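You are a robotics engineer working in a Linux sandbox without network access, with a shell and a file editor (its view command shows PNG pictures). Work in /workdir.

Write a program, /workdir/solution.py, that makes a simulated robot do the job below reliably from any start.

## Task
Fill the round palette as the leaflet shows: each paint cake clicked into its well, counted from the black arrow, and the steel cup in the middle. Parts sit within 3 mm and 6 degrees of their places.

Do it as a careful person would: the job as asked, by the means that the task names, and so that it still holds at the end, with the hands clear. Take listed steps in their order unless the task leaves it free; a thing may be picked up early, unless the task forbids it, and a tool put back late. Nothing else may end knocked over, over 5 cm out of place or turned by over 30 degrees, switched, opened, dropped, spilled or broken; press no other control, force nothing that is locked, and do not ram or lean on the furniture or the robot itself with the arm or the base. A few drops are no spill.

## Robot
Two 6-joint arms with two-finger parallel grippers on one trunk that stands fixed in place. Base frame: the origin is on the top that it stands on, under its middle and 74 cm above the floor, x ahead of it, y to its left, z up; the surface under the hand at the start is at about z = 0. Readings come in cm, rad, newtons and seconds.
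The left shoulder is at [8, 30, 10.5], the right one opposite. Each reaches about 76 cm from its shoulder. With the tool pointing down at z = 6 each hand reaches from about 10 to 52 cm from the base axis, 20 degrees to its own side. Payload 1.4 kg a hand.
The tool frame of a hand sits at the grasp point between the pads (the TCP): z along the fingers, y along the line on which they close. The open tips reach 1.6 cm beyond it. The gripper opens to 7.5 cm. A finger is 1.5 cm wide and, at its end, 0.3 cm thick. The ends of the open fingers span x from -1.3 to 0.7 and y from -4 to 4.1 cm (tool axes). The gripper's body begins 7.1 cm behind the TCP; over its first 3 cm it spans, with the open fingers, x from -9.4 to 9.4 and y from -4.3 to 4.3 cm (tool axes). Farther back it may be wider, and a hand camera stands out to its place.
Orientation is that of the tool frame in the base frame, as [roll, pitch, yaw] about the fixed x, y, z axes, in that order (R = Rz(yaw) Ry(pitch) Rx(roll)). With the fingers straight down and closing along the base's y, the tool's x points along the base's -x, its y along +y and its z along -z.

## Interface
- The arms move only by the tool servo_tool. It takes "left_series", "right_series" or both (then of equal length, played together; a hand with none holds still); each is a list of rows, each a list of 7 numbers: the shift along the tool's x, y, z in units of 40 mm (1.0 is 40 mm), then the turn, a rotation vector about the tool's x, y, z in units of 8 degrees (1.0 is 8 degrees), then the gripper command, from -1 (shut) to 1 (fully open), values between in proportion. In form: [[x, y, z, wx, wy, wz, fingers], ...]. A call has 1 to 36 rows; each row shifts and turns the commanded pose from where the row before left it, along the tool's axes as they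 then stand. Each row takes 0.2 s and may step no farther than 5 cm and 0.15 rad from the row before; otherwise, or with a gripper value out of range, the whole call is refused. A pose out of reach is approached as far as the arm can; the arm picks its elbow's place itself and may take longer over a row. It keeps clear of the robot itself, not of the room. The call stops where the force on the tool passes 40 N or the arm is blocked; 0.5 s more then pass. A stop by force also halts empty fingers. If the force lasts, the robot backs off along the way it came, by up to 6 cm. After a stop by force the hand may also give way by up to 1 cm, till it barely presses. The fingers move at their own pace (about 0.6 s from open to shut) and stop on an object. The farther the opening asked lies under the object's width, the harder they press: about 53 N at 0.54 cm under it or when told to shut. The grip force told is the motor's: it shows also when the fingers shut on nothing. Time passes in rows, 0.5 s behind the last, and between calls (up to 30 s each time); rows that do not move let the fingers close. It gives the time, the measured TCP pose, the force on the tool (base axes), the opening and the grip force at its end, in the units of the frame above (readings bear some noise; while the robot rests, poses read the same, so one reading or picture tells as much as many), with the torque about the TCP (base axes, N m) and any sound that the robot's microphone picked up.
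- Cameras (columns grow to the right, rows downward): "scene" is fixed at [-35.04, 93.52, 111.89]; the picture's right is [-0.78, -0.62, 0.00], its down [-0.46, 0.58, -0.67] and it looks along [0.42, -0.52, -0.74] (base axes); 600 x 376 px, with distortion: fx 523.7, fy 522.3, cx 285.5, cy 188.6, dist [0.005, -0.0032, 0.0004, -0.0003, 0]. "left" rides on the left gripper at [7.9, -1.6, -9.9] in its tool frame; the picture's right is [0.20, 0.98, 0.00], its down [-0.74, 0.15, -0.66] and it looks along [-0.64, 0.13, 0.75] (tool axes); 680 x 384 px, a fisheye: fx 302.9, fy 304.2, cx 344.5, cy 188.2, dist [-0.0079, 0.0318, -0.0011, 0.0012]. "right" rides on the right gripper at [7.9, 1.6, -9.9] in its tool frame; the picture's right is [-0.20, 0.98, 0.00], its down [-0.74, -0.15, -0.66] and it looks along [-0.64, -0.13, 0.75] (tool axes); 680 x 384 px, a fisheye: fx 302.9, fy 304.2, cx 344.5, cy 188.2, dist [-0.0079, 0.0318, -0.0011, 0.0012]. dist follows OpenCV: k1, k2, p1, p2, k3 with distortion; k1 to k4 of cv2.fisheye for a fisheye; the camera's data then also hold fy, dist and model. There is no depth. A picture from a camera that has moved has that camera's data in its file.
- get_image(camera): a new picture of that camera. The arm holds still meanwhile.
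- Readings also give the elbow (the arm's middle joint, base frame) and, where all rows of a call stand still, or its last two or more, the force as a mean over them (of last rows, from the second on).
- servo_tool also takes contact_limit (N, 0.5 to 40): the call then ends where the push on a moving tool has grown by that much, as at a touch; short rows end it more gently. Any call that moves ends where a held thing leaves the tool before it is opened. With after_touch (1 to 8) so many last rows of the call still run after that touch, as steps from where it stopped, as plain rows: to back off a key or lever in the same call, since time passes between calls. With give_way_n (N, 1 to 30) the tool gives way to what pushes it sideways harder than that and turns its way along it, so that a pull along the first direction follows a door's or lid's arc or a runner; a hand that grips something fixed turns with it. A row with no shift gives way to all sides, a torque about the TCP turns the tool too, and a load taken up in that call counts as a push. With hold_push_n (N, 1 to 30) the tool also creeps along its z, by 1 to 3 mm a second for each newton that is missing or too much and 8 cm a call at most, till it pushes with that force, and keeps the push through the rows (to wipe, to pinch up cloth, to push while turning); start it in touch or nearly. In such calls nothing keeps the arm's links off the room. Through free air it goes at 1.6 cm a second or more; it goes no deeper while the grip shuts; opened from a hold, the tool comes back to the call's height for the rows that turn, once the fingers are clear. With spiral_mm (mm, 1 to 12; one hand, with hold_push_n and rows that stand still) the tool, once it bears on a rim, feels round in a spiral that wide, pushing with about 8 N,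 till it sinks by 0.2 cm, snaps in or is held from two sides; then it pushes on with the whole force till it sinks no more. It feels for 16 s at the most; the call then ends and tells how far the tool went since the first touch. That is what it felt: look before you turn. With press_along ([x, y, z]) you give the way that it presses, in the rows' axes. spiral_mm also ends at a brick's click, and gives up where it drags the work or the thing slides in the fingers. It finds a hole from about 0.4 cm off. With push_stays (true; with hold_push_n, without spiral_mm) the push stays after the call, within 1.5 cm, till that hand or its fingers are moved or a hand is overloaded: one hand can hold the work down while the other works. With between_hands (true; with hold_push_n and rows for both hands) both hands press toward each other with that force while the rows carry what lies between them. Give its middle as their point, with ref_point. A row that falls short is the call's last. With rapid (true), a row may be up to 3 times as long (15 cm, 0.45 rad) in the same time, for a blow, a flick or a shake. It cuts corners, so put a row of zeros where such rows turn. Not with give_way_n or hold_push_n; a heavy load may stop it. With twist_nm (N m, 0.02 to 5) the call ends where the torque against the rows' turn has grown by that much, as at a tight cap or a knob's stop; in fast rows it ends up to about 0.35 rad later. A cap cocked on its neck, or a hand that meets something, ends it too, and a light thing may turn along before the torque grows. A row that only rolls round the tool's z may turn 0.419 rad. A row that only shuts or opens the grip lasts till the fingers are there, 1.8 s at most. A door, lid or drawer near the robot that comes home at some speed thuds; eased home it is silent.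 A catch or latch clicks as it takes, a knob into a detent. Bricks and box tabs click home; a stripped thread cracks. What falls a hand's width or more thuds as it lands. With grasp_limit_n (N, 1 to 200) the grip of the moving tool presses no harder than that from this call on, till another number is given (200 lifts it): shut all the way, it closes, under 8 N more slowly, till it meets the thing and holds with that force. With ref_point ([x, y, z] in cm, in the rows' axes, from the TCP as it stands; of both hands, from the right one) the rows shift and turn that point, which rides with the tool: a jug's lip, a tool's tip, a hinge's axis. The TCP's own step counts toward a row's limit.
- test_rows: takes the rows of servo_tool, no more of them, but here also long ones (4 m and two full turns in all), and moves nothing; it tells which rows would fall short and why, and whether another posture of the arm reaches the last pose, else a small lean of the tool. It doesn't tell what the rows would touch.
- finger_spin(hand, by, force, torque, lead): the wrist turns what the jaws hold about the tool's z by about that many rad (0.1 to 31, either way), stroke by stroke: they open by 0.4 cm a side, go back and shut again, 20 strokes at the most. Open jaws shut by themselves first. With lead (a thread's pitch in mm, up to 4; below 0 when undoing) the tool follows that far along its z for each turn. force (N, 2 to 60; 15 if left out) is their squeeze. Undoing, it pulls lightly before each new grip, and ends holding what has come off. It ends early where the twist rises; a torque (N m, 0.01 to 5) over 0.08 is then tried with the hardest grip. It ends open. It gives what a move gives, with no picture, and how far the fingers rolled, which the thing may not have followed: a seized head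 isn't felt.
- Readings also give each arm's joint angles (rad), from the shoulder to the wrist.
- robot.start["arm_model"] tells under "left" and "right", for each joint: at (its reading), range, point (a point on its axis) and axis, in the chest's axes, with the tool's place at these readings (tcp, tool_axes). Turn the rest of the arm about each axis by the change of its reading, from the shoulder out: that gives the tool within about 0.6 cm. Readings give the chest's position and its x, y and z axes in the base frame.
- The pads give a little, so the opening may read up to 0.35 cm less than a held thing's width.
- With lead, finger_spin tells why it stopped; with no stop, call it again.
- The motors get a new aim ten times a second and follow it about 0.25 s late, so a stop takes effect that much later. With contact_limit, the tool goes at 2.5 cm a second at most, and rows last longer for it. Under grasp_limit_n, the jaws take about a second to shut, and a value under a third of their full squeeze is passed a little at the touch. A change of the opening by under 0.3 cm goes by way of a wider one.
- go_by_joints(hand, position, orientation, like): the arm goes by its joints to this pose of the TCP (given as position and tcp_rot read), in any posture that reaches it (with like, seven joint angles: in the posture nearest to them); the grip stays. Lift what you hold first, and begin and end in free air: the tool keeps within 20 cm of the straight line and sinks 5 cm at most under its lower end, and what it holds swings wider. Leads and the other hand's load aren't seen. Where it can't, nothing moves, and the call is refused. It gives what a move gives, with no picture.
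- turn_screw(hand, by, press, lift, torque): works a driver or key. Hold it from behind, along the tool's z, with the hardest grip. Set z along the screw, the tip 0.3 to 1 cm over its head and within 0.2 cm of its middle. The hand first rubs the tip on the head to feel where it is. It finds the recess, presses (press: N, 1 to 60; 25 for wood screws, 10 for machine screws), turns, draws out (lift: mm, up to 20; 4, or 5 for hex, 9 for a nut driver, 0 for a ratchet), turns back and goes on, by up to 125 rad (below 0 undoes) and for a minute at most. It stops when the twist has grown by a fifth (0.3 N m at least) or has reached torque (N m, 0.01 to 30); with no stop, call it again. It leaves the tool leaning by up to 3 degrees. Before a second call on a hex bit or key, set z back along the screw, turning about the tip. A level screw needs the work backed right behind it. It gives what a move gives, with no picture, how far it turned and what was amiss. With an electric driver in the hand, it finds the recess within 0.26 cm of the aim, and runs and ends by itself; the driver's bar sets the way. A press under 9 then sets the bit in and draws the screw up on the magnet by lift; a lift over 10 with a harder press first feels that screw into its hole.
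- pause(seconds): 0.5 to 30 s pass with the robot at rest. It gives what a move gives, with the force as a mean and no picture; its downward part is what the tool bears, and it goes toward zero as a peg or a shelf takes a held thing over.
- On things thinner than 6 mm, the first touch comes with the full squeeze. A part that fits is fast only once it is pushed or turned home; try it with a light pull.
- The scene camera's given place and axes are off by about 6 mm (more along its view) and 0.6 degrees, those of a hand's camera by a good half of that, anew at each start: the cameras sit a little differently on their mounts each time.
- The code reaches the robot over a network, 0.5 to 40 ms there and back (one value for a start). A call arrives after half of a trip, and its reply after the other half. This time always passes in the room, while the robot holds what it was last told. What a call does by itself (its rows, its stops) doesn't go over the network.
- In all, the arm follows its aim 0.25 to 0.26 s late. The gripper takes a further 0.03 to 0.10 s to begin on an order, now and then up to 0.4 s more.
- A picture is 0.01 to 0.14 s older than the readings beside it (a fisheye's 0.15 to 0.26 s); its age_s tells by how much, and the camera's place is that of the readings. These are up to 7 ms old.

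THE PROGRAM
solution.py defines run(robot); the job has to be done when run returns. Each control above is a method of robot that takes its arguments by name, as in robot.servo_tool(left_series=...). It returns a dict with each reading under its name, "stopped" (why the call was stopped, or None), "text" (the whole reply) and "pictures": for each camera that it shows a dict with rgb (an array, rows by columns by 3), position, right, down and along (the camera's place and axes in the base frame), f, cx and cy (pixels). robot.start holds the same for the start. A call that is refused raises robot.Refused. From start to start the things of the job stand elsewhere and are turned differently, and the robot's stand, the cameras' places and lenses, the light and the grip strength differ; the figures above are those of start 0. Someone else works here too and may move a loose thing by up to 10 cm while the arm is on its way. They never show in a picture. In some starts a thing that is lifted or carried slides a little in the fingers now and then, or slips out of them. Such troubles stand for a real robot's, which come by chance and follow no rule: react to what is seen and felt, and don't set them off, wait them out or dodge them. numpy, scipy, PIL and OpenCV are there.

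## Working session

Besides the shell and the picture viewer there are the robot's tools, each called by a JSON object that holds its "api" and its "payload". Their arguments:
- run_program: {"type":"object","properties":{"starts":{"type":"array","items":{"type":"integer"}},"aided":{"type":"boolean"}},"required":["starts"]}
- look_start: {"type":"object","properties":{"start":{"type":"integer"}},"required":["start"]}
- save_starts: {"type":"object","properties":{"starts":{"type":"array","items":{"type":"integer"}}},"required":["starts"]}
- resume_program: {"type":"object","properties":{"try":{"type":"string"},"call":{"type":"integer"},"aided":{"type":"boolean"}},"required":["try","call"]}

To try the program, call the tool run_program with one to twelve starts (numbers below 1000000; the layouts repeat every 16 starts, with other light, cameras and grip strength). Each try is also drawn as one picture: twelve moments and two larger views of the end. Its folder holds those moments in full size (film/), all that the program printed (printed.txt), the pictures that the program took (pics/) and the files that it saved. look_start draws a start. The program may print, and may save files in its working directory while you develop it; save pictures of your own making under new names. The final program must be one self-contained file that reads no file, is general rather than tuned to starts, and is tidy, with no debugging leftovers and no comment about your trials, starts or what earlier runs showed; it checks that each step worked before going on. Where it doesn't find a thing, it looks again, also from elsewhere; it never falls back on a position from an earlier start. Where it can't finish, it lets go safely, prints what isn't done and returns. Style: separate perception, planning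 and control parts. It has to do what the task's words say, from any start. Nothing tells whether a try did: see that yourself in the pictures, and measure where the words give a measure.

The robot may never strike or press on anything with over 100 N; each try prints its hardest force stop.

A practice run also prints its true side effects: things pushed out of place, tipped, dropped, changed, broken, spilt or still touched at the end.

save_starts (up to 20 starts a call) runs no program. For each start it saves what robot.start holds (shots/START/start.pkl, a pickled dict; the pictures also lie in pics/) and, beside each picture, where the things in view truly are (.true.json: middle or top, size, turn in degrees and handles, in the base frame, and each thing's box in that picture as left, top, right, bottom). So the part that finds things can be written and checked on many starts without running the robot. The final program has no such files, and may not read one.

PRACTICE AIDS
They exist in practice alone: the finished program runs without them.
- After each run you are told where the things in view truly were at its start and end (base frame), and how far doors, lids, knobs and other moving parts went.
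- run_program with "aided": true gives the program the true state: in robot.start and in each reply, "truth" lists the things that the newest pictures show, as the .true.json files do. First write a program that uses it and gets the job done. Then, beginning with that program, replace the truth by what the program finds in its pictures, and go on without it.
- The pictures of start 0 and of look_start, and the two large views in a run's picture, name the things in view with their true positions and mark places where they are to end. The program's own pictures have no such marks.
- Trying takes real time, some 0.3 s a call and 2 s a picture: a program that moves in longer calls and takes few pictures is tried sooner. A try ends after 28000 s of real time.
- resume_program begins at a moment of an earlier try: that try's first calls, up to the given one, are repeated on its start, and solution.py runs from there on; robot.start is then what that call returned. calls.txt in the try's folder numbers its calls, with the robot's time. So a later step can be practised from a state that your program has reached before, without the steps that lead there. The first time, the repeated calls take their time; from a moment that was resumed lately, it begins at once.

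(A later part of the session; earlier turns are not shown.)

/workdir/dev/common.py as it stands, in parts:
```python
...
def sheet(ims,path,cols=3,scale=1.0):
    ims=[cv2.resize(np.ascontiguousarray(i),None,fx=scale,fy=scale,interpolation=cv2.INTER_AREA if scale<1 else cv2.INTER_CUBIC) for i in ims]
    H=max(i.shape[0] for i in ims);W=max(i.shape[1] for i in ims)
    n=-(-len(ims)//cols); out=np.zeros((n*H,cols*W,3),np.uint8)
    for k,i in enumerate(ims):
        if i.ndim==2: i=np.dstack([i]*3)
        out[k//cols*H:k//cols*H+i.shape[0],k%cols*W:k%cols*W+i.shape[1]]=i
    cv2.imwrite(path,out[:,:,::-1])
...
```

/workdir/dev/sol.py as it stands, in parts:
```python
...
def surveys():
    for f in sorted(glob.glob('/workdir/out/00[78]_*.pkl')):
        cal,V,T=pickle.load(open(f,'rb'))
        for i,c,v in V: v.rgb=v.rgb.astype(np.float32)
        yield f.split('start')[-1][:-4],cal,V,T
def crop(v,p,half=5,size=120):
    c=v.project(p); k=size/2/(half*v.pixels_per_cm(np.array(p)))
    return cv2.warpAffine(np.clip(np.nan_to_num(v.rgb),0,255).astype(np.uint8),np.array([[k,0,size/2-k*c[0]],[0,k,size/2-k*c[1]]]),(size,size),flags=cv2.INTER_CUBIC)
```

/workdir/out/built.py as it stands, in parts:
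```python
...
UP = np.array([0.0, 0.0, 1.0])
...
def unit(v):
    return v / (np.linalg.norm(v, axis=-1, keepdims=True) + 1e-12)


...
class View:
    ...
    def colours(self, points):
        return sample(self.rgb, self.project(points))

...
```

```bash
cd /workdir; cat src/d_parts.py src/d_sheet.py src/e_cal.py
```

```text
# ======================================================================
# Perception: cakes and cup
# ======================================================================

PAINTS = {"yellow": (223, 187, 36), "orange": (228, 123, 51), "red": (211, 62, 52), "pink": (229, 116, 158),
          "purple": (120, 67, 144), "blue": (57, 83, 166), "teal": (52, 140, 138), "green": (86, 155, 58),
          "brown": (129, 79, 55), "black": (61, 57, 58), "white": (231, 227, 217)}


def likeness(rgb, name):
    """How much (0 to 1) each pixel looks like that cake, in light or shade."""
    if name == "black":
        return np.clip((110 - rgb.max(-1)) / 55, 0, 1) * np.clip(3 - 10 * colourfulness(rgb), 0, 1)
    if name == "white":
        return np.clip((rgb.min(-1) - 90) / 130, 0, 1) * np.clip(1.4 - 10 * np.abs(greenness(rgb)), 0, 1)
    grey = unit(np.ones(3, np.float32))
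    tint, wanted = unit(rgb + 4) - grey, unit(np.float32(PAINTS[name]) + 4) - grey
    share = tint @ wanted / (wanted @ wanted)
    stray = np.linalg.norm(tint - share[..., None] * wanted, axis=-1)
    return np.clip(share, 0, 1) * np.exp(-(stray / 0.16) ** 2)


def paint_of(colours):
    """For each colour, the name of the nearest paint."""
    def traits(rgb):
        return np.c_[unit(rgb + 4), 0.12 * np.log(rgb.max(1) + 4)]

    return np.array(list(PAINTS))[cdist(traits(colours), traits(np.array(list(PAINTS.values())))).argmin(1)]


def is_table(rgb):
    return (greenness(rgb) > 0.06) & (colourfulness(rgb) < 0.3)


def is_ground(rgb):
    """Table, board or palette, as against the room around them."""
    return is_table(rgb) | (colourfulness(rgb) < 0.14)


def cake_votes(view, name, places, directions):
    """Per place and direction: is there paint inside a cake's outline, and ground outside it?"""
    facing = ((view.eye - places) @ directions.T > 0)[..., None]
    inside = view.colours(places[:, None] + 0.75 * directions + CAKE_HEIGHT * UP)
    outside = view.colours(places[:, None] + 1.75 * directions + ~facing * CAKE_HEIGHT * UP)
    step = likeness(inside, name) - np.maximum(likeness(outside, name), 0.8 * ~is_ground(outside))
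    return np.clip(step / (0.12 if name == "black" else 0.3) - 0.5, -0.5, 1)


def cup_votes(view, places, directions):
    """Per place and direction: is there a thin bright rim around a dark grey mouth?"""
    radii = (CUP_BORE + CUP_RADIUS) / 2 + 0.13 * np.arange(-5, 6)
    rgb = view.colours(places[:, None] + radii[:, None, None, None] * directions + CUP_HEIGHT * UP)
    shine = np.log(rgb[..., 0] + 30) - 2 * greenness(rgb)
    ridge = (shine[3:-3] - np.maximum(shine[:-6], np.minimum(shine[6:], np.log(130)))).max(0)
    return np.clip(ridge / 0.07 - 0.5, -0.5, 1) * ((rgb[0, ..., 0] < 160) & (colourfulness(rgb[0]) < 0.18))


def part_scores(view, name, places, directions=16):
    votes = cup_votes(view, places, around(directions)) if name == CUP else cake_votes(view, name, places, around(directions))
    return np.nansum(votes, 1) / np.maximum(np.isfinite(votes).sum(1), 0.75 * directions)


@dataclass
class Sighting:
    score: float
    pose: np.ndarray  # the middle of the underside; z is the part's axis


def find_parts(view, names, corner, far_corner, floor, cell):
    """For each name, the likely places of that part within a stretch of the table, the best first."""
    grid = table_grid(corner, far_corner, floor, cell).reshape(-1, 3)
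    grid = grid[unit(view.eye - grid)[:, 2] > 0.42]
    tops = {height: view.colours(grid + height * UP) for height in set(map(height_of, names))}
    taken = {height: np.isfinite(top[:, 0]) & (np.abs(greenness(top) - 0.2) > 0.1) | (colourfulness(top) > 0.3) for height, top in tops.items()}
    paints = {height: paint_of(top[taken[height]]) for height, top in tops.items()}
    found = {name: [] for name in names}
    for name in names:
        height = height_of(name)
        places = grid[taken[height]][np.isin(paints[height], ["black", "white"] if name == CUP else [name])]
        places = places[part_scores(view, name, places, 3) > 0.4]
        scores = part_scores(view, name, places)
        while len(found[name]) < 3 and scores.max(initial=0) > 0.5:
            near = flat_distance(places, places[scores.argmax()]) < 2
            found[name].append(Sighting(scores.max(), make_pose(places[near & (scores > scores.max() - 0.1)].mean(0))))
            scores[near] = 0
    return found


def colour_edges(rgb, least):
    """An edge finder for steps of any kind in colour or brightness."""
    def find(pixels, normals, reach):
        offsets = np.arange(-reach - 1, reach + 1.01, 0.5)
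        profile = sample(rgb, pixels[:, None] + offsets[:, None] * normals[:, None])
        offset, height, whole = strongest_edges(np.linalg.norm(profile[:, 2:] - profile[:, :-2], axis=2), offsets[1:-1])
        return offset, np.clip(height / least - 0.5, 0, 1), whole
    return find


def cylinder_edges(eye, radius, base, top):
    """A cylinder seen from eye: its outline, brighter inside, and the crease around the end that shows."""
    upper, lower = (circle_contour(z * UP, radius, 40, False) for z in (top, base))
    facing = ((eye - upper[:, 0]) * upper[:, 2]).sum(1) < 0
    upper[facing, 2], lower[facing, 2] = -UP, UP
    toward = np.arctan2(eye[1], eye[0])
    aside = np.arccos(min(radius / max(np.hypot(eye[0], eye[1]), 1e-6), 1))
    count = int(5 * (top - base) / radius * np.sin(angle_between(eye, UP)) + 0.5)
    outline = [line_contour(radius * side + base * UP, radius * side + top * UP, count, -side)
               for side in heading([toward - aside, toward + aside])]
    crease = [upper[:0]]
    for rim, end_shows in ((upper, eye[2] > top), (lower, eye[2] < base)):
        outline.append(rim[facing != end_shows])
        crease.append(rim[facing & end_shows])
    return np.vstack(outline), np.vstack(crease)


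def fit_cake(view, name, pose, spread, reach, expected=None):
    expected = pose if expected is None else expected
    alike, any_edge = brightness_edges(likeness(view.rgb, name), 0.05), colour_edges(view.rgb, 6)
    scale = view.pixels_per_cm(pose[:3, 3])
    fit = Fit(pose)
    for pixels in (reach * scale, reach * scale / 2, 0.15 * scale):
        outline, _ = cylinder_edges(transform(invert(fit.pose), view.eye), PAINT_RADIUS, PAINT_BASE, CAKE_HEIGHT)
        fit = fit_contours(view, fit.pose, [(outline, alike)], max(pixels, 2), expected, spread)
    for pixels in (2.5, 1.5):
        edges = np.vstack(cylinder_edges(transform(invert(fit.pose), view.eye), PAINT_RADIUS, PAINT_BASE, CAKE_HEIGHT))
        fit = fit_contours(view, fit.pose, [(edges, any_edge)], pixels, expected, spread)
    return fit


def fit_cup(view, pose, spread, reach, expected=None):
    expected = pose if expected is None else expected
    rim = np.vstack([circle_contour(CUP_HEIGHT * UP, CUP_BORE, 40, True), circle_contour(CUP_HEIGHT * UP, CUP_RADIUS, 40, False)])
    edges = brightness_edges(np.log(view.rgb[..., 0] + 30), 0.04)
    scale = view.pixels_per_cm(pose[:3, 3])
    fit = Fit(pose)
    for pixels in (reach * scale, reach * scale / 2, 0.15 * scale, 1.5):
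        fit = fit_contours(view, fit.pose, [(rim, edges)], max(pixels, 1.5), expected, spread)
    return fit


def fit_part(view, name, pose, spread, reach, expected=None):
    return fit_cup(view, pose, spread, reach, expected) if name == CUP else fit_cake(view, name, pose, spread, reach, expected)


# ======================================================================
# Perception: the leaflet on its stand
# ======================================================================


def leaflet_scores(views, places):
    """For places (x, y, yaw of the lower edge's middle): how well paper lies inside the sheet's border, and table outside."""
    slope = rot_y(LEAFLET_LEAN) @ UP
    left, right = np.array([[0, 0.5, 0], [0, -0.5, 0]]) * LEAFLET_WIDTH
    border = np.vstack([line_contour(1.25 * left, 1.25 * right, 22, slope)]
                       + [line_contour(end, end + 12 * slope, 6, -unit(end)) for end in (left, right)])
    points = border[:, 0] + np.array([0.3, 1.2, -0.4, -1.5])[:, None, None] * border[:, 2]
    points = np.array([transform(make_pose([x, y, 0], rot_z(yaw)), points) for x, y, yaw in places])
    scores = 0
    for view in views:
        rgb = view.colours(points)
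        table, paper = is_table(rgb), (greenness(rgb) < 0.06) & (rgb[..., 0] > 135)
        scores += (paper[:, :2] & table[:, 2:]).sum((1, 2)) - (table[:, :2].sum((1, 2)) + paper[:, 2:].sum((1, 2))) / 4
    return scores


def find_leaflet(views, place, reach):
    """The leaflet's place, searched for within reach (x, y, yaw) of a guess, and its score."""
    for step in (np.array([1.5, 3, 0.08]), np.array([0.4, 0.6, 0.02])):
        counts = np.ceil(reach / step).astype(int)
        shifts = step * np.array(list(itertools.product(*(range(-n, n + 1) for n in counts))))
        scores = leaflet_scores(views, place + shifts) - 0.2 * np.abs(shifts).sum(1)
        place, reach = place + shifts[scores.argmax()], step
    return place, scores.max()


# ======================================================================
# Perception: where the hands and cameras truly are
# ======================================================================


class Calibration:
    """A Kalman filter over the joints' offsets, the scene camera's error and the palette's place.

    Every picture of the palette tells its pose relative to a camera, and so ties these together.
    """

    SLICES = {"left": slice(0, 6), "right": slice(6, 12), "scene": slice(12, 18), "palette": slice(18, 21)}
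    WRIST_SAG = 0.02

    def __init__(self, scene_pose):
        self.scene_pose = scene_pose
        self.mounts = {}
        self.state = np.zeros(21)
        self.cover = np.diag(np.square([0.025, 0.015, 0.015, 0.03, 0.03, 0.035] * 2 + [0.8] * 3 + [0.011] * 3 + [50, 50, 3]))
        self.sightings = {"left": 0, "right": 0, "scene": 0}

    def joint_errors(self, side, joints, state):
        return state[self.SLICES[side]] + np.eye(6)[3] * self.WRIST_SAG * np.sin(joints[1:4].sum())

    def true_tool(self, side, reading, state=None):
        joints = joints_for(side, reading)
        return arm_chain(side, joints + self.joint_errors(side, joints, self.state if state is None else state))[0]

    def reading_for(self, side, tool):
        joints = joints_for(side, tool)
        return arm_chain(side, joints - self.joint_errors(side, joints, self.state))[0]

    def camera(self, name, reading, state=None):
        state = self.state if state is None else state
        if name == "scene":
            return displaced(self.scene_pose, state[self.SLICES["scene"]])
        return self.true_tool(name, reading, state) @ self.mounts[name]

    def palette(self, state=None):
        x, y, yaw = (self.state if state is None else state)[self.SLICES["palette"]]
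        return make_pose([x, y, 0], rot_z(yaw))

    def relocate_palette(self, pose):
        part = self.SLICES["palette"]
        self.state[part] = pose[0, 3], pose[1, 3], yaw_of(pose)
        self.cover[part, :] = self.cover[:, part] = 0
        self.cover[part, part] = np.diag(np.square([10, 10, 0.5]))

    def update(self, name, reading, seen):
        """Take in the palette's pose as seen from the camera's present estimate."""
        relative = invert(self.camera(name, reading)) @ seen
        self.cover[self.SLICES["palette"], self.SLICES["palette"]] += np.diag(np.square([0.05, 0.05, 0.003]))
        noise = np.diag(np.square([0.25, 0.25, 0.6, 0.03, 0.03, 0.015] if name == "scene" else [0.22] * 3 + [0.007] * 3))

        def miss(state):
            return difference(self.camera(name, reading, state) @ relative, self.palette(state))

        state = self.state
        for _ in range(2):
            now = miss(state)
            slope = np.column_stack([(miss(state + 1e-4 * axis) - now) / 1e-4 for axis in np.eye(len(state))])
            gain = self.cover @ slope.T @ np.linalg.inv(slope @ self.cover @ slope.T + noise)
            state = self.state - gain @ (now + slope @ (self.state - state))
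        self.state, self.cover = state, self.cover - gain @ slope @ self.cover
        self.sightings[name] += 1
```

```bash
cd /workdir; cat dev/sol.py dev/t_det.py exp/head.py; cat exp/e4.py
```

```text
import glob,sys,types
sys.path.insert(0,'/workdir/dev')
src=''.join(open(f).read() for f in sorted(glob.glob('/workdir/src/*.py')))
open('/workdir/out/built.py','w').write(src)
sys.path.insert(0,'/workdir/out')
import built as S
from built import *
from common import start,truth,load,sheet,pickle,json
np.set_printoptions(precision=2,suppress=True,linewidth=190)
def rpose(rep,h): return make_pose(rep[h+'_position'],Rotation.from_euler('xyz',rep[h+'_tcp_rot']).as_matrix())
def shots(run):
    T={}
    for i,(n,k,o) in enumerate(load(run)):
        if 'left_position' in o: last=o
        for x in o.get('truth',[]): T[x['name'].replace(' paint cake','').replace('steel water ','')]=x
        for c,p in o.get('pictures',{}).items(): yield i,c,p,last,dict(T)
def tpal(T): return make_pose([*T['round palette']['centre'][:2],0],rot_z(np.radians(T['round palette']['yaw']+90)))
def draw(rgb,pts,k=2,gamma=1):
    im=cv2.resize((255*(np.nan_to_num(rgb)/255.)**gamma).astype(np.uint8),None,fx=k,fy=k,interpolation=cv2.INTER_CUBIC)
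    for P,col in zip(pts,[(255,0,0),(0,0,255),(0,255,255),(255,0,255)]*9):
        for u in P: cv2.circle(im,tuple(np.round(np.clip(u,-1e4,1e4)*k+(k-1)/2).astype(int).tolist()),1 if k>1 else 0,col,-1)
    return im
def true_views(run):
    """hand views with the camera pose taken from the palette fit and the palette's true pose"""
    mount={}
    for i,c,p,rep,T in shots(run):
        if c=='scene': continue
        tool=rpose(rep,c)
        if c not in mount: mount[c]=find_camera_mount(p,invert(tool)@given_camera_pose(p),rep[c+'_grip_width']).pose
        v=View(p,tool@mount[c]); v.hide(v.silhouette([transform(tool,s) for s in gripper_solids(rep[c+'_grip_width'])],2))
        tp=tpal(T); r=find_palette(v,(15,-35),(45,35),yaw_of(tp),[],[2,2,.7,.05,.05,.1])
        if r is None or r[0].support<.55 or r[0].seen<250 or flat_distance(r[0].pose[:3,3],tp[:3,3])>4: continue
        v.pose=tp@invert(r[0].pose)@v.pose; v.tool=v.pose@invert(mount[c])
        yield i,c,v,T
def tpart(T,n): return make_pose([*T[n]['centre'][:2],T[n]['foot_top_z'][0]])
def calibrated(run):
    """all views of a run with the poses of the final calibration"""
    S=list(shots(run)); cal=Calibration(given_camera_pose([p for i,c,p,rep,T in S if c=='scene'][0]))
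    for i,c,p,rep,T in S:
        if i==0 and c!='scene': cal.mounts[c]=find_camera_mount(p,invert(rpose(rep,c))@given_camera_pose(p),7.5).pose
    cal.relocate_palette(tpal(S[2][4]))
    def mk(c,p,rep):
        rd=None if c=='scene' else rpose(rep,c); v=View(p,cal.camera(c,rd)); v.rd=rd; v.rep=rep; v.raw=p['rgb']
        if rd is not None: v.tool=cal.true_tool(c,rd); v.hide(v.silhouette([transform(v.tool,s) for s in gripper_solids(rep[c+'_grip_width'])],2))
        return v
    for i,c,p,rep,T in S[:16]:
        v=mk(c,p,rep); k=cal.palette(); r=find_palette(v,k[:2,3]-6,k[:2,3]+6,yaw_of(k),[],[2,2,.7,.05,.05,.1])
        if r and r[0].seen>300 and r[0].support>(.35 if c=='scene' else .55): cal.update(c,v.rd,r[0].pose)
    return cal,[(i,c,mk(c,p,rep),T) for i,c,p,rep,T in S]
def surveys():
    for f in sorted(glob.glob('/workdir/out/00[78]_*.pkl')):
        cal,V,T=pickle.load(open(f,'rb'))
        for i,c,v in V: v.rgb=v.rgb.astype(np.float32)
        yield f.split('start')[-1][:-4],cal,V,T
def crop(v,p,half=5,size=120):
    c=v.project(p); k=size/2/(half*v.pixels_per_cm(np.array(p)))
    return cv2.warpAffine(np.clip(np.nan_to_num(v.rgb),0,255).astype(np.uint8),np.array([[k,0,size/2-k*c[0]],[0,k,size/2-k*c[1]]]),(size,size),flags=cv2.INTER_CUBIC)
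from sol import *
import time
fp=[];allr=[]
for s,cal,V,T in surveys():
    t=time.time(); pl,sc=find_leaflet([v for i,c,v in V if c!='scene'],np.array([50,0,0.]),np.array([12,40,.3])); L=T['colour wheel leaflet']
    P=make_pose([*L['centre'][:2],0],rot_z(np.radians(L['yaw']+90)))@make_pose([-9.65,0,0]); pass
    good={n:[] for n in PARTS}; t=time.time()
    for i,c,v in V:
        sp=np.vstack([MAST]+[np.vstack(arm_spheres(h,cal.true_tool(h,rpose(v.rep,h)),7.5)[:1 if h==c else 2]) for h in MIRROR])
        for n,F in find_parts(v,PARTS,(-8,-75),(70,75),.2,.35).items():
            for f in F:
                p=f.pose[:3,3]+height_of(n)*UP; ray=np.linspace(p,v.eye,80); q=transform(invert(P),ray)
                if gaps(np.c_[ray,0*ray[:,0]],sp).min()<.5 or ((abs(q[:,1])<21.5)&(q[:,2]<27)&(q[:,0]>q[:,2]*.577-.5)).any(): continue
                d=flat_distance(p,T[n]['centre'])
                if d<7.5: good[n].append((c[0],round(f.score,2)))
                else: fp.append((f.score,cv2.putText(crop(v,p),f'{c[0]} {n} {f.score:.2f}',(2,12),0,.42,(255,0,0))))
    print('  ',round(time.time()-t,1),' '.join(f"{n[:3]}:{len(g)}/{max([x[1] for x in g if x[0]!='s']+[0]):.2f}" for n,g in good.items()))
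print(len(fp)); sheet([x[1] for x in sorted(fp,key=lambda x:-x[0])[:75]],'out/a.png',15)
import pickle
class Rec:
    def __init__(s, robot):
        s.r=robot; s.log=[('start',{},robot.start)]; s.start=robot.start; s.Refused=robot.Refused; s.last=robot.start; s.T={}
        s.see(robot.start)
    def see(s,o):
        for x in o.get('truth',[]): s.T[x['name'].replace(' paint cake','').replace('steel water ','')]=x
    def __getattr__(s,n):
        f=getattr(s.r,n)
        def g(**k):
            out=f(**k); s.log.append((n,k,out)); s.see(out)
            if 'left_position' in out: s.last=out
            return out
        return g
def run(robot):
    np.set_printoptions(precision=2,suppress=True,linewidth=190)
    r=Rec(robot); out=open('out.txt','w'); P=lambda *a: print(len(r.log),*a,file=out,flush=True)
    rd=lambda h: make_pose(r.last[h+'_position'],Rotation.from_euler('xyz',r.last[h+'_tcp_rot']).as_matrix())
    cal=Calibration(given_camera_pose(r.start['pictures']['scene']))
    for h in MIRROR: cal.mounts[h]=find_camera_mount(r.start['pictures'][h],invert(rd(h))@given_camera_pose(r.start['pictures'][h]),7.5).pose
    T=r.T; cal.relocate_palette(make_pose([*T['round palette']['centre'][:2],0],rot_z(np.radians(T['round palette']['yaw']+90))))
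    tool=lambda h: cal.true_tool(h,rd(h)); filled=[]
    def go(h,goals,w,step=3.5,rest=2,**k):
        a=rd(h); rows=[]
        for g in goals:
            b=cal.reading_for(h,g); d=difference(b,a); n=int(np.ceil(max(np.linalg.norm(d[:3])/step,np.linalg.norm(d[3:])/.13,1)))
            prev=a
            for i in range(1,n+1):
                c=displaced(a,d*i/n); s=invert(prev)@c; rows.append([*(s[:3,3]/4),*(np.degrees(to_rotvec(s[:3,:3]))/8),w/3.75-1]); prev=c
            a=b
        return r.servo_tool(**{h+'_series':np.array(rows+[[0]*6+[w/3.75-1]]*rest).tolist()},**k)
    def still(h,w,n,**k): return r.servo_tool(**{h+'_series':[[0,0,0,0,0,0,w/3.75-1]]*n},**k)
    def look(h):
        p=r.get_image(camera=h)['pictures'][h]; v=View(p,cal.camera(h,rd(h))); v.tool=tool(h)
        v.hide(v.silhouette([transform(v.tool,s) for s in gripper_solids(r.last[h+'_grip_width'])],2)); return v
    def pal(v,h,upd=True):
        c=cal.palette(); f,cl=find_palette(v,c[:2,3]-12,c[:2,3]+12,yaw_of(c),filled,[2,2,.7,.05,.05,.1]); d=difference(f.pose,c)
        P(' pal',d[:3],np.degrees(d[3:]),f.seen,round(f.support,2)); rel=invert(v.tool)@f.pose
        if upd and f.support>.5:
            if np.linalg.norm(d[:3])>3: cal.relocate_palette(f.pose)
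            cal.update(h,rd(h),f.pose)
        return tool(h)@rel
    def say(tag,h,rep):
        P(tag,'t',rep['t'],tool(h)[:3,3],'F',rep[h+'_ft_force'],'w',rep[h+'_grip_width'],rep[h+'_finger_force'],rep['stopped'],[l for l in rep['text'].split('\n') if not l.startswith(('left','right','chest','t:'))])
    def tr(n):
        tp=make_pose([*T['round palette']['centre'][:2],0],rot_z(np.radians(T['round palette']['yaw']+90)))
        P('  truth',n,np.array(T[n]['centre'])-transform(tp,seat_of(n)),T[n]['tilt'],T[n]['foot_top_z'],'pal',T['round palette']['centre'],T['round palette']['yaw'])
import pickle
class Rec:
    def __init__(s, robot):
        s.r=robot; s.log=[('start',{},robot.start)]; s.start=robot.start; s.Refused=robot.Refused; s.last=robot.start; s.T={}
        s.see(robot.start)
    def see(s,o):
        for x in o.get('truth',[]): s.T[x['name'].replace(' paint cake','').replace('steel water ','')]=x
    def __getattr__(s,n):
        f=getattr(s.r,n)
        def g(**k):
            out=f(**k); s.log.append((n,k,out)); s.see(out)
            if 'left_position' in out: s.last=out
            return out
        return g
def run(robot):
    np.set_printoptions(precision=2,suppress=True,linewidth=190)
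    r=Rec(robot); out=open('out.txt','w'); P=lambda *a: print(len(r.log),*a,file=out,flush=True)
    rd=lambda h: make_pose(r.last[h+'_position'],Rotation.from_euler('xyz',r.last[h+'_tcp_rot']).as_matrix())
    cal=Calibration(given_camera_pose(r.start['pictures']['scene']))
    for h in MIRROR: cal.mounts[h]=find_camera_mount(r.start['pictures'][h],invert(rd(h))@given_camera_pose(r.start['pictures'][h]),7.5).pose
    T=r.T; cal.relocate_palette(make_pose([*T['round palette']['centre'][:2],0],rot_z(np.radians(T['round palette']['yaw']+90))))
    tool=lambda h: cal.true_tool(h,rd(h)); filled=[]
    def go(h,goals,w,step=3.5,rest=2,**k):
        a=rd(h); rows=[]
        for g in goals:
            b=cal.reading_for(h,g); d=difference(b,a); n=int(np.ceil(max(np.linalg.norm(d[:3])/step,np.linalg.norm(d[3:])/.13,1)))
            prev=a
            for i in range(1,n+1):
                c=displaced(a,d*i/n); s=invert(prev)@c; rows.append([*(s[:3,3]/4),*(np.degrees(to_rotvec(s[:3,:3]))/8),w/3.75-1]); prev=c
            a=b
        return r.servo_tool(**{h+'_series':np.array(rows+[[0]*6+[w/3.75-1]]*rest).tolist()},**k)
    def still(h,w,n,**k): return r.servo_tool(**{h+'_series':[[0,0,0,0,0,0,w/3.75-1]]*n},**k)
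    def look(h):
        p=r.get_image(camera=h)['pictures'][h]; v=View(p,cal.camera(h,rd(h))); v.tool=tool(h)
        v.hide(v.silhouette([transform(v.tool,s) for s in gripper_solids(r.last[h+'_grip_width'])],2)); return v
    def pal(v,h,upd=True):
        c=cal.palette(); f,cl=find_palette(v,c[:2,3]-12,c[:2,3]+12,yaw_of(c),filled,[2,2,.7,.05,.05,.1]); d=difference(f.pose,c)
        P(' pal',d[:3],np.degrees(d[3:]),f.seen,round(f.support,2)); rel=invert(v.tool)@f.pose
        if upd and f.support>.5:
            if np.linalg.norm(d[:3])>3: cal.relocate_palette(f.pose)
            cal.update(h,rd(h),f.pose)
        return tool(h)@rel
    def say(tag,h,rep):
        P(tag,'t',rep['t'],tool(h)[:3,3],'F',rep[h+'_ft_force'],'w',rep[h+'_grip_width'],rep[h+'_finger_force'],rep['stopped'],[l for l in rep['text'].split('\n') if not l.startswith(('left','right','chest','t:'))])
    def tr(n):
        tp=make_pose([*T['round palette']['centre'][:2],0],rot_z(np.radians(T['round palette']['yaw']+90)))
        P('  truth',n,np.array(T[n]['centre'])-transform(tp,seat_of(n)),T[n]['tilt'],T[n]['foot_top_z'],'pal',T['round palette']['centre'],T['round palette']['yaw'])
    try:
        h='right'; c=cal.palette()[:3,3]
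        go('left',[make_pose([24,45,12],tool_axes(.7))],7.5)
        for dy,dz,p in ((0,10,(0,0,0)),(-.6,7,(0,0,0))):
            go(h,[make_pose(c+p+dz*UP,tool_axes(bearing(h,c)+dy))],7.5); pal(look(h),h)
        r.get_image(camera='scene')
        todo=[n for n in PARTS if n in T and 17<flat_distance(T[n]['centre'],ARM_BASE[h])<46]; P(todo)
        for i,n in enumerate(todo):
            part=make_pose([*T[n]['centre'][:2],T[n]['foot_top_z'][0]]); R=tool_axes(bearing(h,part[:3,3]),.18); w=7.5 if n==CUP else 5
            tip=np.array([.1,0,1.68]); hz=1.8 if n==CUP else .85
            gp=lambda part,up: make_pose(part[:3,3]+(hz+up)*UP-R@tip,R)
            P('=====',n); go(h,[shifted(tool(h),(8-tool(h)[2,3])*UP),gp(part,6),gp(part,3)],w)
            v=look(h); part=make_pose([*T[n]['centre'][:2],T[n]['foot_top_z'][0]]); f=fit_part(v,n,part,[1,1,.5,.005,.005,.005],1.); P(' part',f.pose[:3,3]-part[:3,3],f.seen,f.support)
            if f.support<.4: continue
            say('down',h,go(h,[gp(f.pose,.5)],w,step=1))
            v=look(h); f2=fit_part(v,n,f.pose,[1,1,.5,.005,.005,.005],.5); P(' part2',f2.pose[:3,3]-f.pose[:3,3],f2.seen,f2.support)
            go(h,[gp(f2.pose,0)],w,step=.3,rest=0); say('shut',h,still(h,0,4)); held=invert(tool(h))@f2.pose; P(' held',held[:3,3],held[:3,2]); held[1,3]=0
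            seat=transform(cal.palette(),seat_of(n)); R2=tool_axes(bearing(h,seat),.18)
            say('carry',h,go(h,[gp(f.pose,5),make_pose(seat+4*UP-R2@held[:3,3],R2),make_pose(seat+1.8*UP-R2@held[:3,3],R2)],0))
            off=[(0,0,0),(0,0,0),(.15,0,0),(0,.2,0),(.3,0,0),(0,0,0),(0,0,0),(0,0,0),(0,0,0),(0,0,0)][i]
            for it in range(2):
                v=look(h); tr(n); f=fit_part(v,n,v.tool@held,[.4,.4,.4,.05,.05,.001],.5); held=invert(v.tool)@f.pose; P(' held',held[:3,3],held[:3,2],f.seen,round(f.support,2))
                v.hide(v.silhouette([cylinder(f.pose,radius_of(n),height_of(n))],2)); pp=pal(v,h)
                P(' rel',transform(invert(pp),(tool(h)@held)[:3,3])-seat_of(n),(invert(pp)@tool(h)@held)[:3,2])
                R3=turn_onto((tool(h)@held)[:3,2],pp[:3,2])@tool(h)[:3,:3]; seat=transform(pp,seat_of(n))+off
                up=ring_of(n)[2]-1.2+.4; goal=lambda z: make_pose(seat+z*UP-R3@held[:3,3],R3)
                go(h,[goal(up)],0,step=.5)
                for k in range(3):
                    e=seat+up*UP-(tool(h)@held)[:3,3]; P('  err',e)
                    if np.hypot(*e[:2])<.04: break
                    go(h,[shifted(tool(h),e*[1,1,0])],0)
            def st(tag,rep): say(tag,h,rep); P('   at',(tool(h)@held)[:3,3]-seat+off)
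            def steps(w):
                for z in range(16):
                    rep=go(h,[shifted(tool(h),-.15*UP)],w,rest=0); st('step',rep)
                    if rep[h+'_ft_force'][2]>30 or rep['stopped']: break
            look(h); tr(n)
            if i in (0,2): steps(0)
            elif i==1: st('push',still(h,0,15,hold_push_n=25,press_along=(-UP@tool(h)[:3,:3]).tolist()))
            elif i==5 and n!=CUP:
                st('touch',go(h,[shifted(tool(h),-1.5*UP)],0,step=.1,rest=0,contact_limit=4)); look(h); tr(n); st('open',still(h,3.5,3)); go(h,[shifted(tool(h),2*UP)],3.5); still(h,0,4)
                go(h,[make_pose(seat+2.3*UP-R3@[.5,0,1.6],R3)],0); look(h); tr(n); steps(0); look(h); tr(n); go(h,[shifted(tool(h),3*UP)],0)
            else: st('spiral',still(h,0,5,hold_push_n=25,spiral_mm=4,press_along=(-UP@tool(h)[:3,:3]).tolist()))
            look(h); tr(n)
            w=2*radius_of(n)+.9; st('open',still(h,w,3)); st('up',go(h,[shifted(tool(h),3*UP)],w,step=1)); look(h); tr(n); filled.append(n)
    finally: pickle.dump(r.log,open('log.pkl','wb'))
```

```bash
cd /workdir; cat exp/e5.py; ls runs out shots | head -120
```

```text
import pickle
class Rec:
    def __init__(s, robot):
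        s.r=robot; s.log=[('start',{},robot.start)]; s.start=robot.start; s.Refused=robot.Refused; s.last=robot.start; s.T={}
        s.see(robot.start)
    def see(s,o):
        for x in o.get('truth',[]): s.T[x['name'].replace(' paint cake','').replace('steel water ','')]=x
    def __getattr__(s,n):
        f=getattr(s.r,n)
        def g(**k):
            out=f(**k); s.log.append((n,k,out)); s.see(out)
            if 'left_position' in out: s.last=out
            return out
        return g
def run(robot):
    np.set_printoptions(precision=2,suppress=True,linewidth=190)
    r=Rec(robot); out=open('out.txt','w'); P=lambda *a: print(len(r.log),*a,file=out,flush=True)
    rd=lambda h: make_pose(r.last[h+'_position'],Rotation.from_euler('xyz',r.last[h+'_tcp_rot']).as_matrix())
    cal=Calibration(given_camera_pose(r.start['pictures']['scene']))
    for h in MIRROR: cal.mounts[h]=find_camera_mount(r.start['pictures'][h],invert(rd(h))@given_camera_pose(r.start['pictures'][h]),7.5).pose
    T=r.T; cal.relocate_palette(make_pose([*T['round palette']['centre'][:2],0],rot_z(np.radians(T['round palette']['yaw']+90))))
    tool=lambda h: cal.true_tool(h,rd(h)); filled=[]
    def go(h,goals,w,step=3.5,rest=2,**k):
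        a=rd(h); rows=[]
        for g in goals:
            b=cal.reading_for(h,g); d=difference(b,a); n=int(np.ceil(max(np.linalg.norm(d[:3])/step,np.linalg.norm(d[3:])/.13,1)))
            prev=a
            for i in range(1,n+1):
                c=displaced(a,d*i/n); s=invert(prev)@c; rows.append([*(s[:3,3]/4),*(np.degrees(to_rotvec(s[:3,:3]))/8),w/3.75-1]); prev=c
            a=b
        return r.servo_tool(**{h+'_series':np.array(rows+[[0]*6+[w/3.75-1]]*rest).tolist()},**k)
    def still(h,w,n,**k): return r.servo_tool(**{h+'_series':[[0,0,0,0,0,0,w/3.75-1]]*n},**k)
    def look(h):
        p=r.get_image(camera=h)['pictures'][h]; v=View(p,cal.camera(h,rd(h))); v.tool=tool(h)
        v.hide(v.silhouette([transform(v.tool,s) for s in gripper_solids(r.last[h+'_grip_width'])],2)); return v
    def pal(v,h,upd=True):
        c=cal.palette(); f,cl=find_palette(v,c[:2,3]-12,c[:2,3]+12,yaw_of(c),filled,[2,2,.7,.05,.05,.1]); d=difference(f.pose,c)
        P(' pal',d[:3],np.degrees(d[3:]),f.seen,round(f.support,2)); rel=invert(v.tool)@f.pose
        if upd and f.support>.5:
            if np.linalg.norm(d[:3])>3: cal.relocate_palette(f.pose)
            cal.update(h,rd(h),f.pose)
        return tool(h)@rel
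    def say(tag,h,rep):
        P(tag,'t',rep['t'],tool(h)[:3,3],'F',rep[h+'_ft_force'],'w',rep[h+'_grip_width'],rep[h+'_finger_force'],rep['stopped'],[l for l in rep['text'].split('\n') if not l.startswith(('left','right','chest','t:'))])
    def tr(n):
        tp=make_pose([*T['round palette']['centre'][:2],0],rot_z(np.radians(T['round palette']['yaw']+90)))
        P('  truth',n,np.array(T[n]['centre'])-transform(tp,seat_of(n)),T[n]['tilt'],T[n]['foot_top_z'],'pal',T['round palette']['centre'],T['round palette']['yaw'])
    try:
        def both(goal):
            rows={}
            n=max(int(np.abs(joints_for(h,goal[h])-joints_for(h,rd(h))).sum()/.14)+1 for h in goal); n=min(max(n,8),34)
            for h in goal:
                prev=rd(h); rows[h+'_series']=[]
                for q in np.linspace(joints_for(h,prev),joints_for(h,goal[h]),n+1)[1:]:
                    c=arm_chain(h,q)[0]; s=invert(prev)@c; rows[h+'_series'].append([*map(float,s[:3,3]/4),*map(float,np.degrees(to_rotvec(s[:3,:3]))/8),1.]); prev=c
                rows[h+'_series']+=[[0]*6+[1.]]*2
            rep=r.servo_tool(**rows); P(rep['stopped'],[difference(rd(h),goal[h]) for h in goal])
        for b,rad,z,dy,lean in ((.6,22,17,0,.1),(1.3,14,12,0,-.15),(.6,15,12,0,-.15),(0,26,19,0,.2),(-.3,15,12,0,-.15),(-1.1,15,12,0,-.15)):
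            both({h:make_pose(ARM_BASE[h]+rad*heading(b*m)+z*UP,tool_axes((b+dy)*m,lean)) for h,m in MIRROR.items()})
            for h in MIRROR: r.get_image(camera=h)
        r.get_image(camera='scene')
        if abs(T['round palette']['centre'][1]-24.4)<.2:
            h='right'; both({h:make_pose([24,-30,6],tool_axes(0))}); res=[]
            def test(goals):
                prev=rd(h); rows=[]
                for c in goals:
                    s=invert(prev)@c; rows.append([*map(float,s[:3,3]/4),*map(float,np.degrees(to_rotvec(s[:3,:3]))/8),.2]); prev=c
                return robot.test_rows(right_series=rows)['text']
            still(h,4.5,3)
            for rad in (7,8,9.5,11,13,15):
                for dy in np.radians(np.arange(-120,121,20)):
                    for lean in (-.7,-.55,-.4,-.2,0,.2):
                        g=make_pose([6+rad,-30,2.4],tool_axes(dy,lean))
                        if joint_margin(joints_for(h,g))>0: res.append((g,rad,dy,lean,test([shifted(g,[17-rad,0,1]),g])))
            for x in (0,4,8,12):
                for y in (-20,-16,-12,-8,-4,0,4):
                    for lean in (0,.5):
                        g=make_pose([x,y,2.4],tool_axes(bearing(h,[x,y]),lean)); res.append((g,x,y,lean,test([make_pose([18,-15,4],g[:3,:3]),g])))
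            pickle.dump(res,open('tests.pkl','wb'))
    finally: pickle.dump(r.log,open('log.pkl','wb'))
out:
007_start0.pkl
007_start1.pkl
007_start11.pkl
007_start12.pkl
007_start4.pkl
007_start5.pkl
007_start7.pkl
007_start9.pkl
008_start15.pkl
a.png
b.png
built.py
cal.pkl
hands.png
map.png
scenes0.png
scenes1.png
scenes2.png
scenes3.png
scenes4.png

runs:
002_start1
003_start2
004_start10
004_start3
004_start8
005_start13
005_start6
006_start13
007_start0
007_start1
007_start11
007_start12
007_start4
007_start5
007_start7
007_start9
008_start15

shots:
0
1
10
11
12
13
14
15
16
17
18
19
2
3
4
5
6
7
8
9
```

View /workdir/start0/pics/000_scene.png

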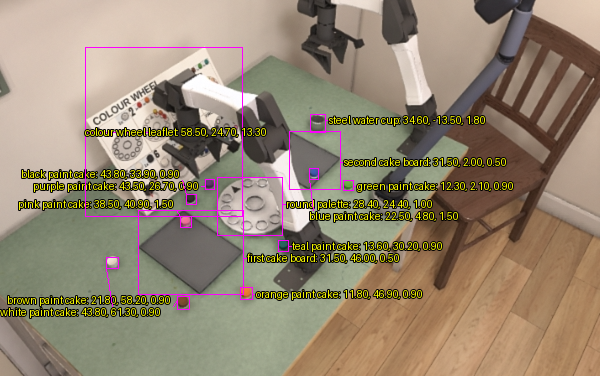

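View /workdir/out/a.png

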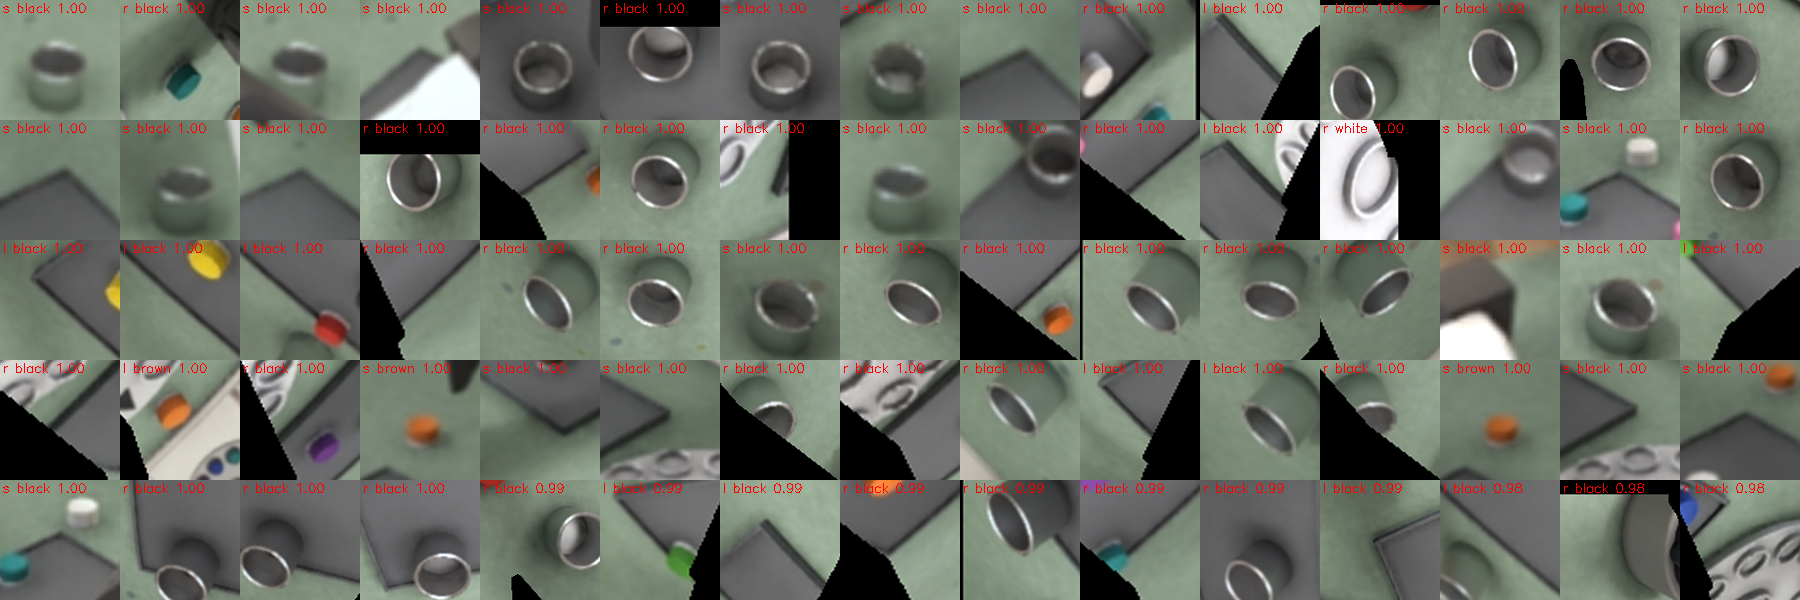

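```bash
cd /workdir; ls runs/007_start0 runs/007_start0/pics | head -60; cat dev/common.py dev/cache.py
```

```text
runs/007_start0:
calls.txt
film
film.png
log.pkl
out.txt
pics
printed.txt
solution.py
tests.pkl

runs/007_start0/pics:
000_left.json
000_left.png
000_right.json
000_right.png
000_scene.json
000_scene.png
002_left.json
002_left.png
003_right.json
003_right.png
006_left.json
006_left.png
007_right.json
007_right.png
009_left.json
009_left.png
010_right.json
010_right.png
013_left.json
013_left.png
014_right.json
014_right.png
016_left.json
016_left.png
017_right.json
017_right.png
020_left.json
020_left.png
021_right.json
021_right.png
022_scene.json
022_scene.png
import pickle, json, numpy as np, cv2
def start(s): return pickle.load(open(f'/workdir/shots/{s}/start.pkl','rb'))
def truth(s):
    out={}
    for c in ('scene','left','right'):
        for x in json.load(open(f'/workdir/shots/{s}/pics/000_{c}.true.json'))['things']:
            out.setdefault(x['name'].replace(' paint cake',''),x)
    return out
def load(run): return pickle.load(open(f'/workdir/runs/{run}/log.pkl','rb'))
def sheet(ims,path,cols=3,scale=1.0):
    ims=[cv2.resize(np.ascontiguousarray(i),None,fx=scale,fy=scale,interpolation=cv2.INTER_AREA if scale<1 else cv2.INTER_CUBIC) for i in ims]
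    H=max(i.shape[0] for i in ims);W=max(i.shape[1] for i in ims)
    n=-(-len(ims)//cols); out=np.zeros((n*H,cols*W,3),np.uint8)
    for k,i in enumerate(ims):
        if i.ndim==2: i=np.dstack([i]*3)
        out[k//cols*H:k//cols*H+i.shape[0],k%cols*W:k%cols*W+i.shape[1]]=i
    cv2.imwrite(path,out[:,:,::-1])
from scipy.spatial.transform import Rotation as Rot
class Cam:
    def __init__(s,p):
        s.rgb=p['rgb']; s.p=np.array(p['position'],float)
        u,_,vt=np.linalg.svd(np.column_stack([p['right'],p['down'],p['along']])); s.R=u@vt
        s.f=np.array([p['f'],p.get('fy',p['f'])]); s.c=np.array([p['cx'],p['cy']]); s.d=np.array(p.get('dist',np.zeros(5))); s.fish=p.get('model')=='fisheye'
    def proj(s,X): return s.pix((np.asarray(X,float)-s.p)@s.R)
    def pix(s,q):
        if s.fish:
            r=np.hypot(q[...,0],q[...,1])+1e-12; t=np.arctan2(r,q[...,2]); t2=t*t; k=s.d
            return q[...,:2]*(t*(1+t2*(k[0]+t2*(k[1]+t2*(k[2]+t2*k[3]))))/r)[...,None]*s.f+s.c
        x=q[...,0]/q[...,2]; y=q[...,1]/q[...,2]; r2=x*x+y*y; k1,k2,p1,p2,k3=s.d
        g=1+r2*(k1+r2*(k2+r2*k3))
        return np.stack([x*g+2*p1*x*y+p2*(r2+2*x*x),y*g+p1*(r2+2*y*y)+2*p2*x*y],-1)*s.f+s.c
    def ray(s,uv):
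        K=np.array([[s.f[0],0,s.c[0]],[0,s.f[1],s.c[1]],[0,0,1]]); uv=np.asarray(uv,float).reshape(-1,1,2)
        n=(cv2.fisheye.undistortPoints(uv,K,s.d) if s.fish else cv2.undistortPoints(uv,K,s.d)).reshape(-1,2)
        v=np.c_[n,np.ones(len(n))]; return (v/np.linalg.norm(v,axis=1)[:,None])@s.R.T
    def top(s,c,z,half,res):
        a=np.arange(half,-half,-res); X,Y=np.meshgrid(c[0]+a,c[1]+a,indexing='ij')
        uv=s.proj(np.dstack([X,Y,X*0+z])).astype(np.float32)
        return cv2.remap(np.ascontiguousarray(s.rgb),uv[...,0],uv[...,1],cv2.INTER_CUBIC)
def pics(L,h): return [o['pictures'][h] for n,k,o in L if n=='get_image' and h in o['pictures']]
from sol import *
import glob
for run in sorted(glob.glob('/workdir/runs/00[78]_*')):
    run=run.split('/')[-1]; cal,V=calibrated(run); T=V[-1][3]
    for i,c,v,_ in V: v.rgb=v.rgb.astype(np.float16); v.rep={k:x for k,x in v.rep.items() if k not in('pictures','truth')}
    pickle.dump((cal,[(i,c,v) for i,c,v,_ in V],T),open(f'/workdir/out/{run}.pkl','wb'))
```

```bash
cd /workdir; cat > dev/t_tp.py <<'E'
from sol import *
ims=[]
for s,cal,V,T in surveys():
    for n in ('black','white'):
        k=0
        for i,c,v in V[3:]:
            p=np.array(T[n]['centre']); 
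            if np.isfinite(v.colours(p)).all() and unit(v.eye-p)[2]>.42 and k<7:
                col=v.colours(p+.85*UP)
                ims.append(cv2.putText(crop(v,p),f'{s}{c[0]} z{p[2]}',(2,12),0,.42,(255,0,0))); k+=1
print(len(ims)); sheet(ims[:105],'out/a.png',15)
E
cd dev && cd .. && PYTHONPATH=dev python dev/t_tp.py
```

```text
Traceback (most recent call last):
  File "/workdir/dev/t_tp.py", line 1, in <module>
    from sol import *
  File "/workdir/dev/sol.py", line 6, in <module>
    import built as S
  File "/workdir/out/built.py", line 10, in <module>
    import cv2
ModuleNotFoundError: No module named 'cv2'
```

View /workdir/out/a.png

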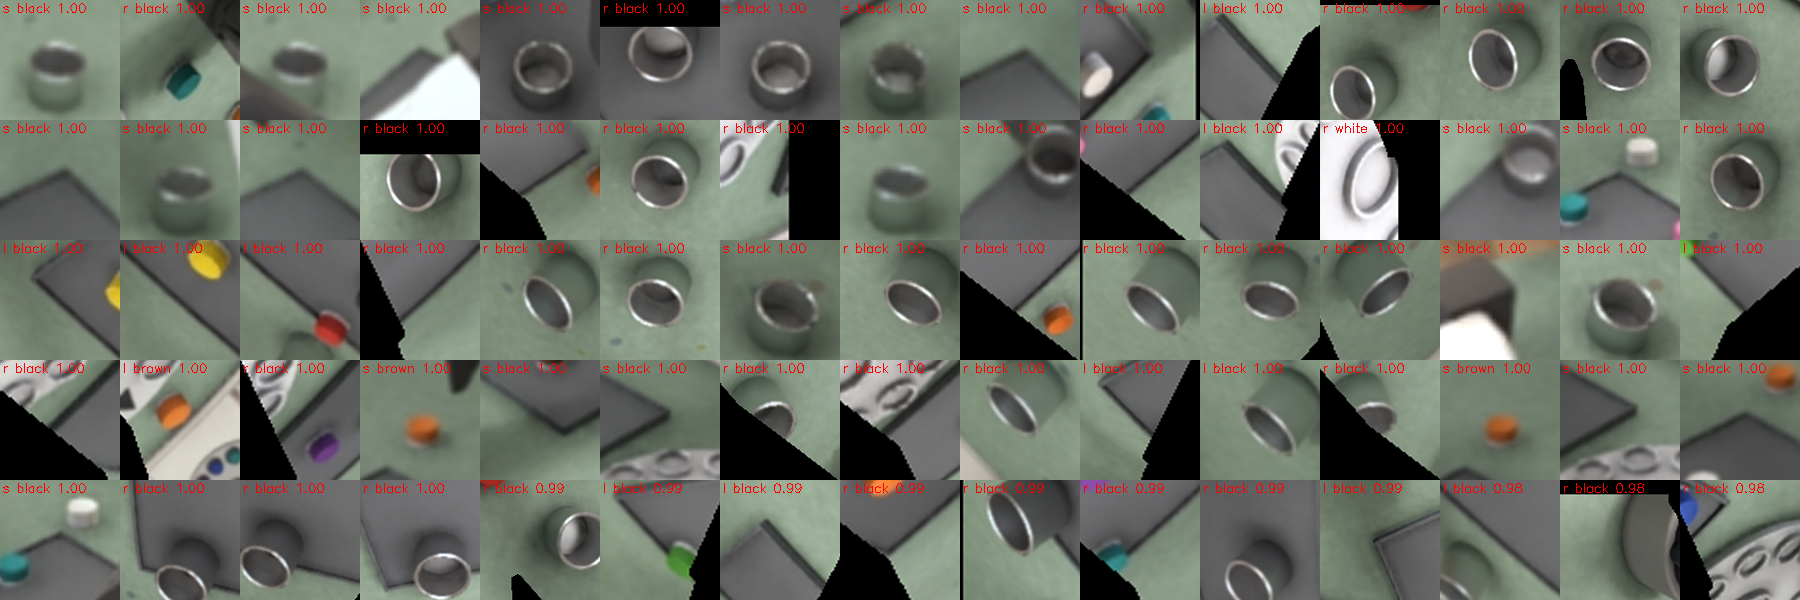

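```bash
cd /workdir; python dev/t_tp.py 2>&1 | tail -3
```

```text
98
```

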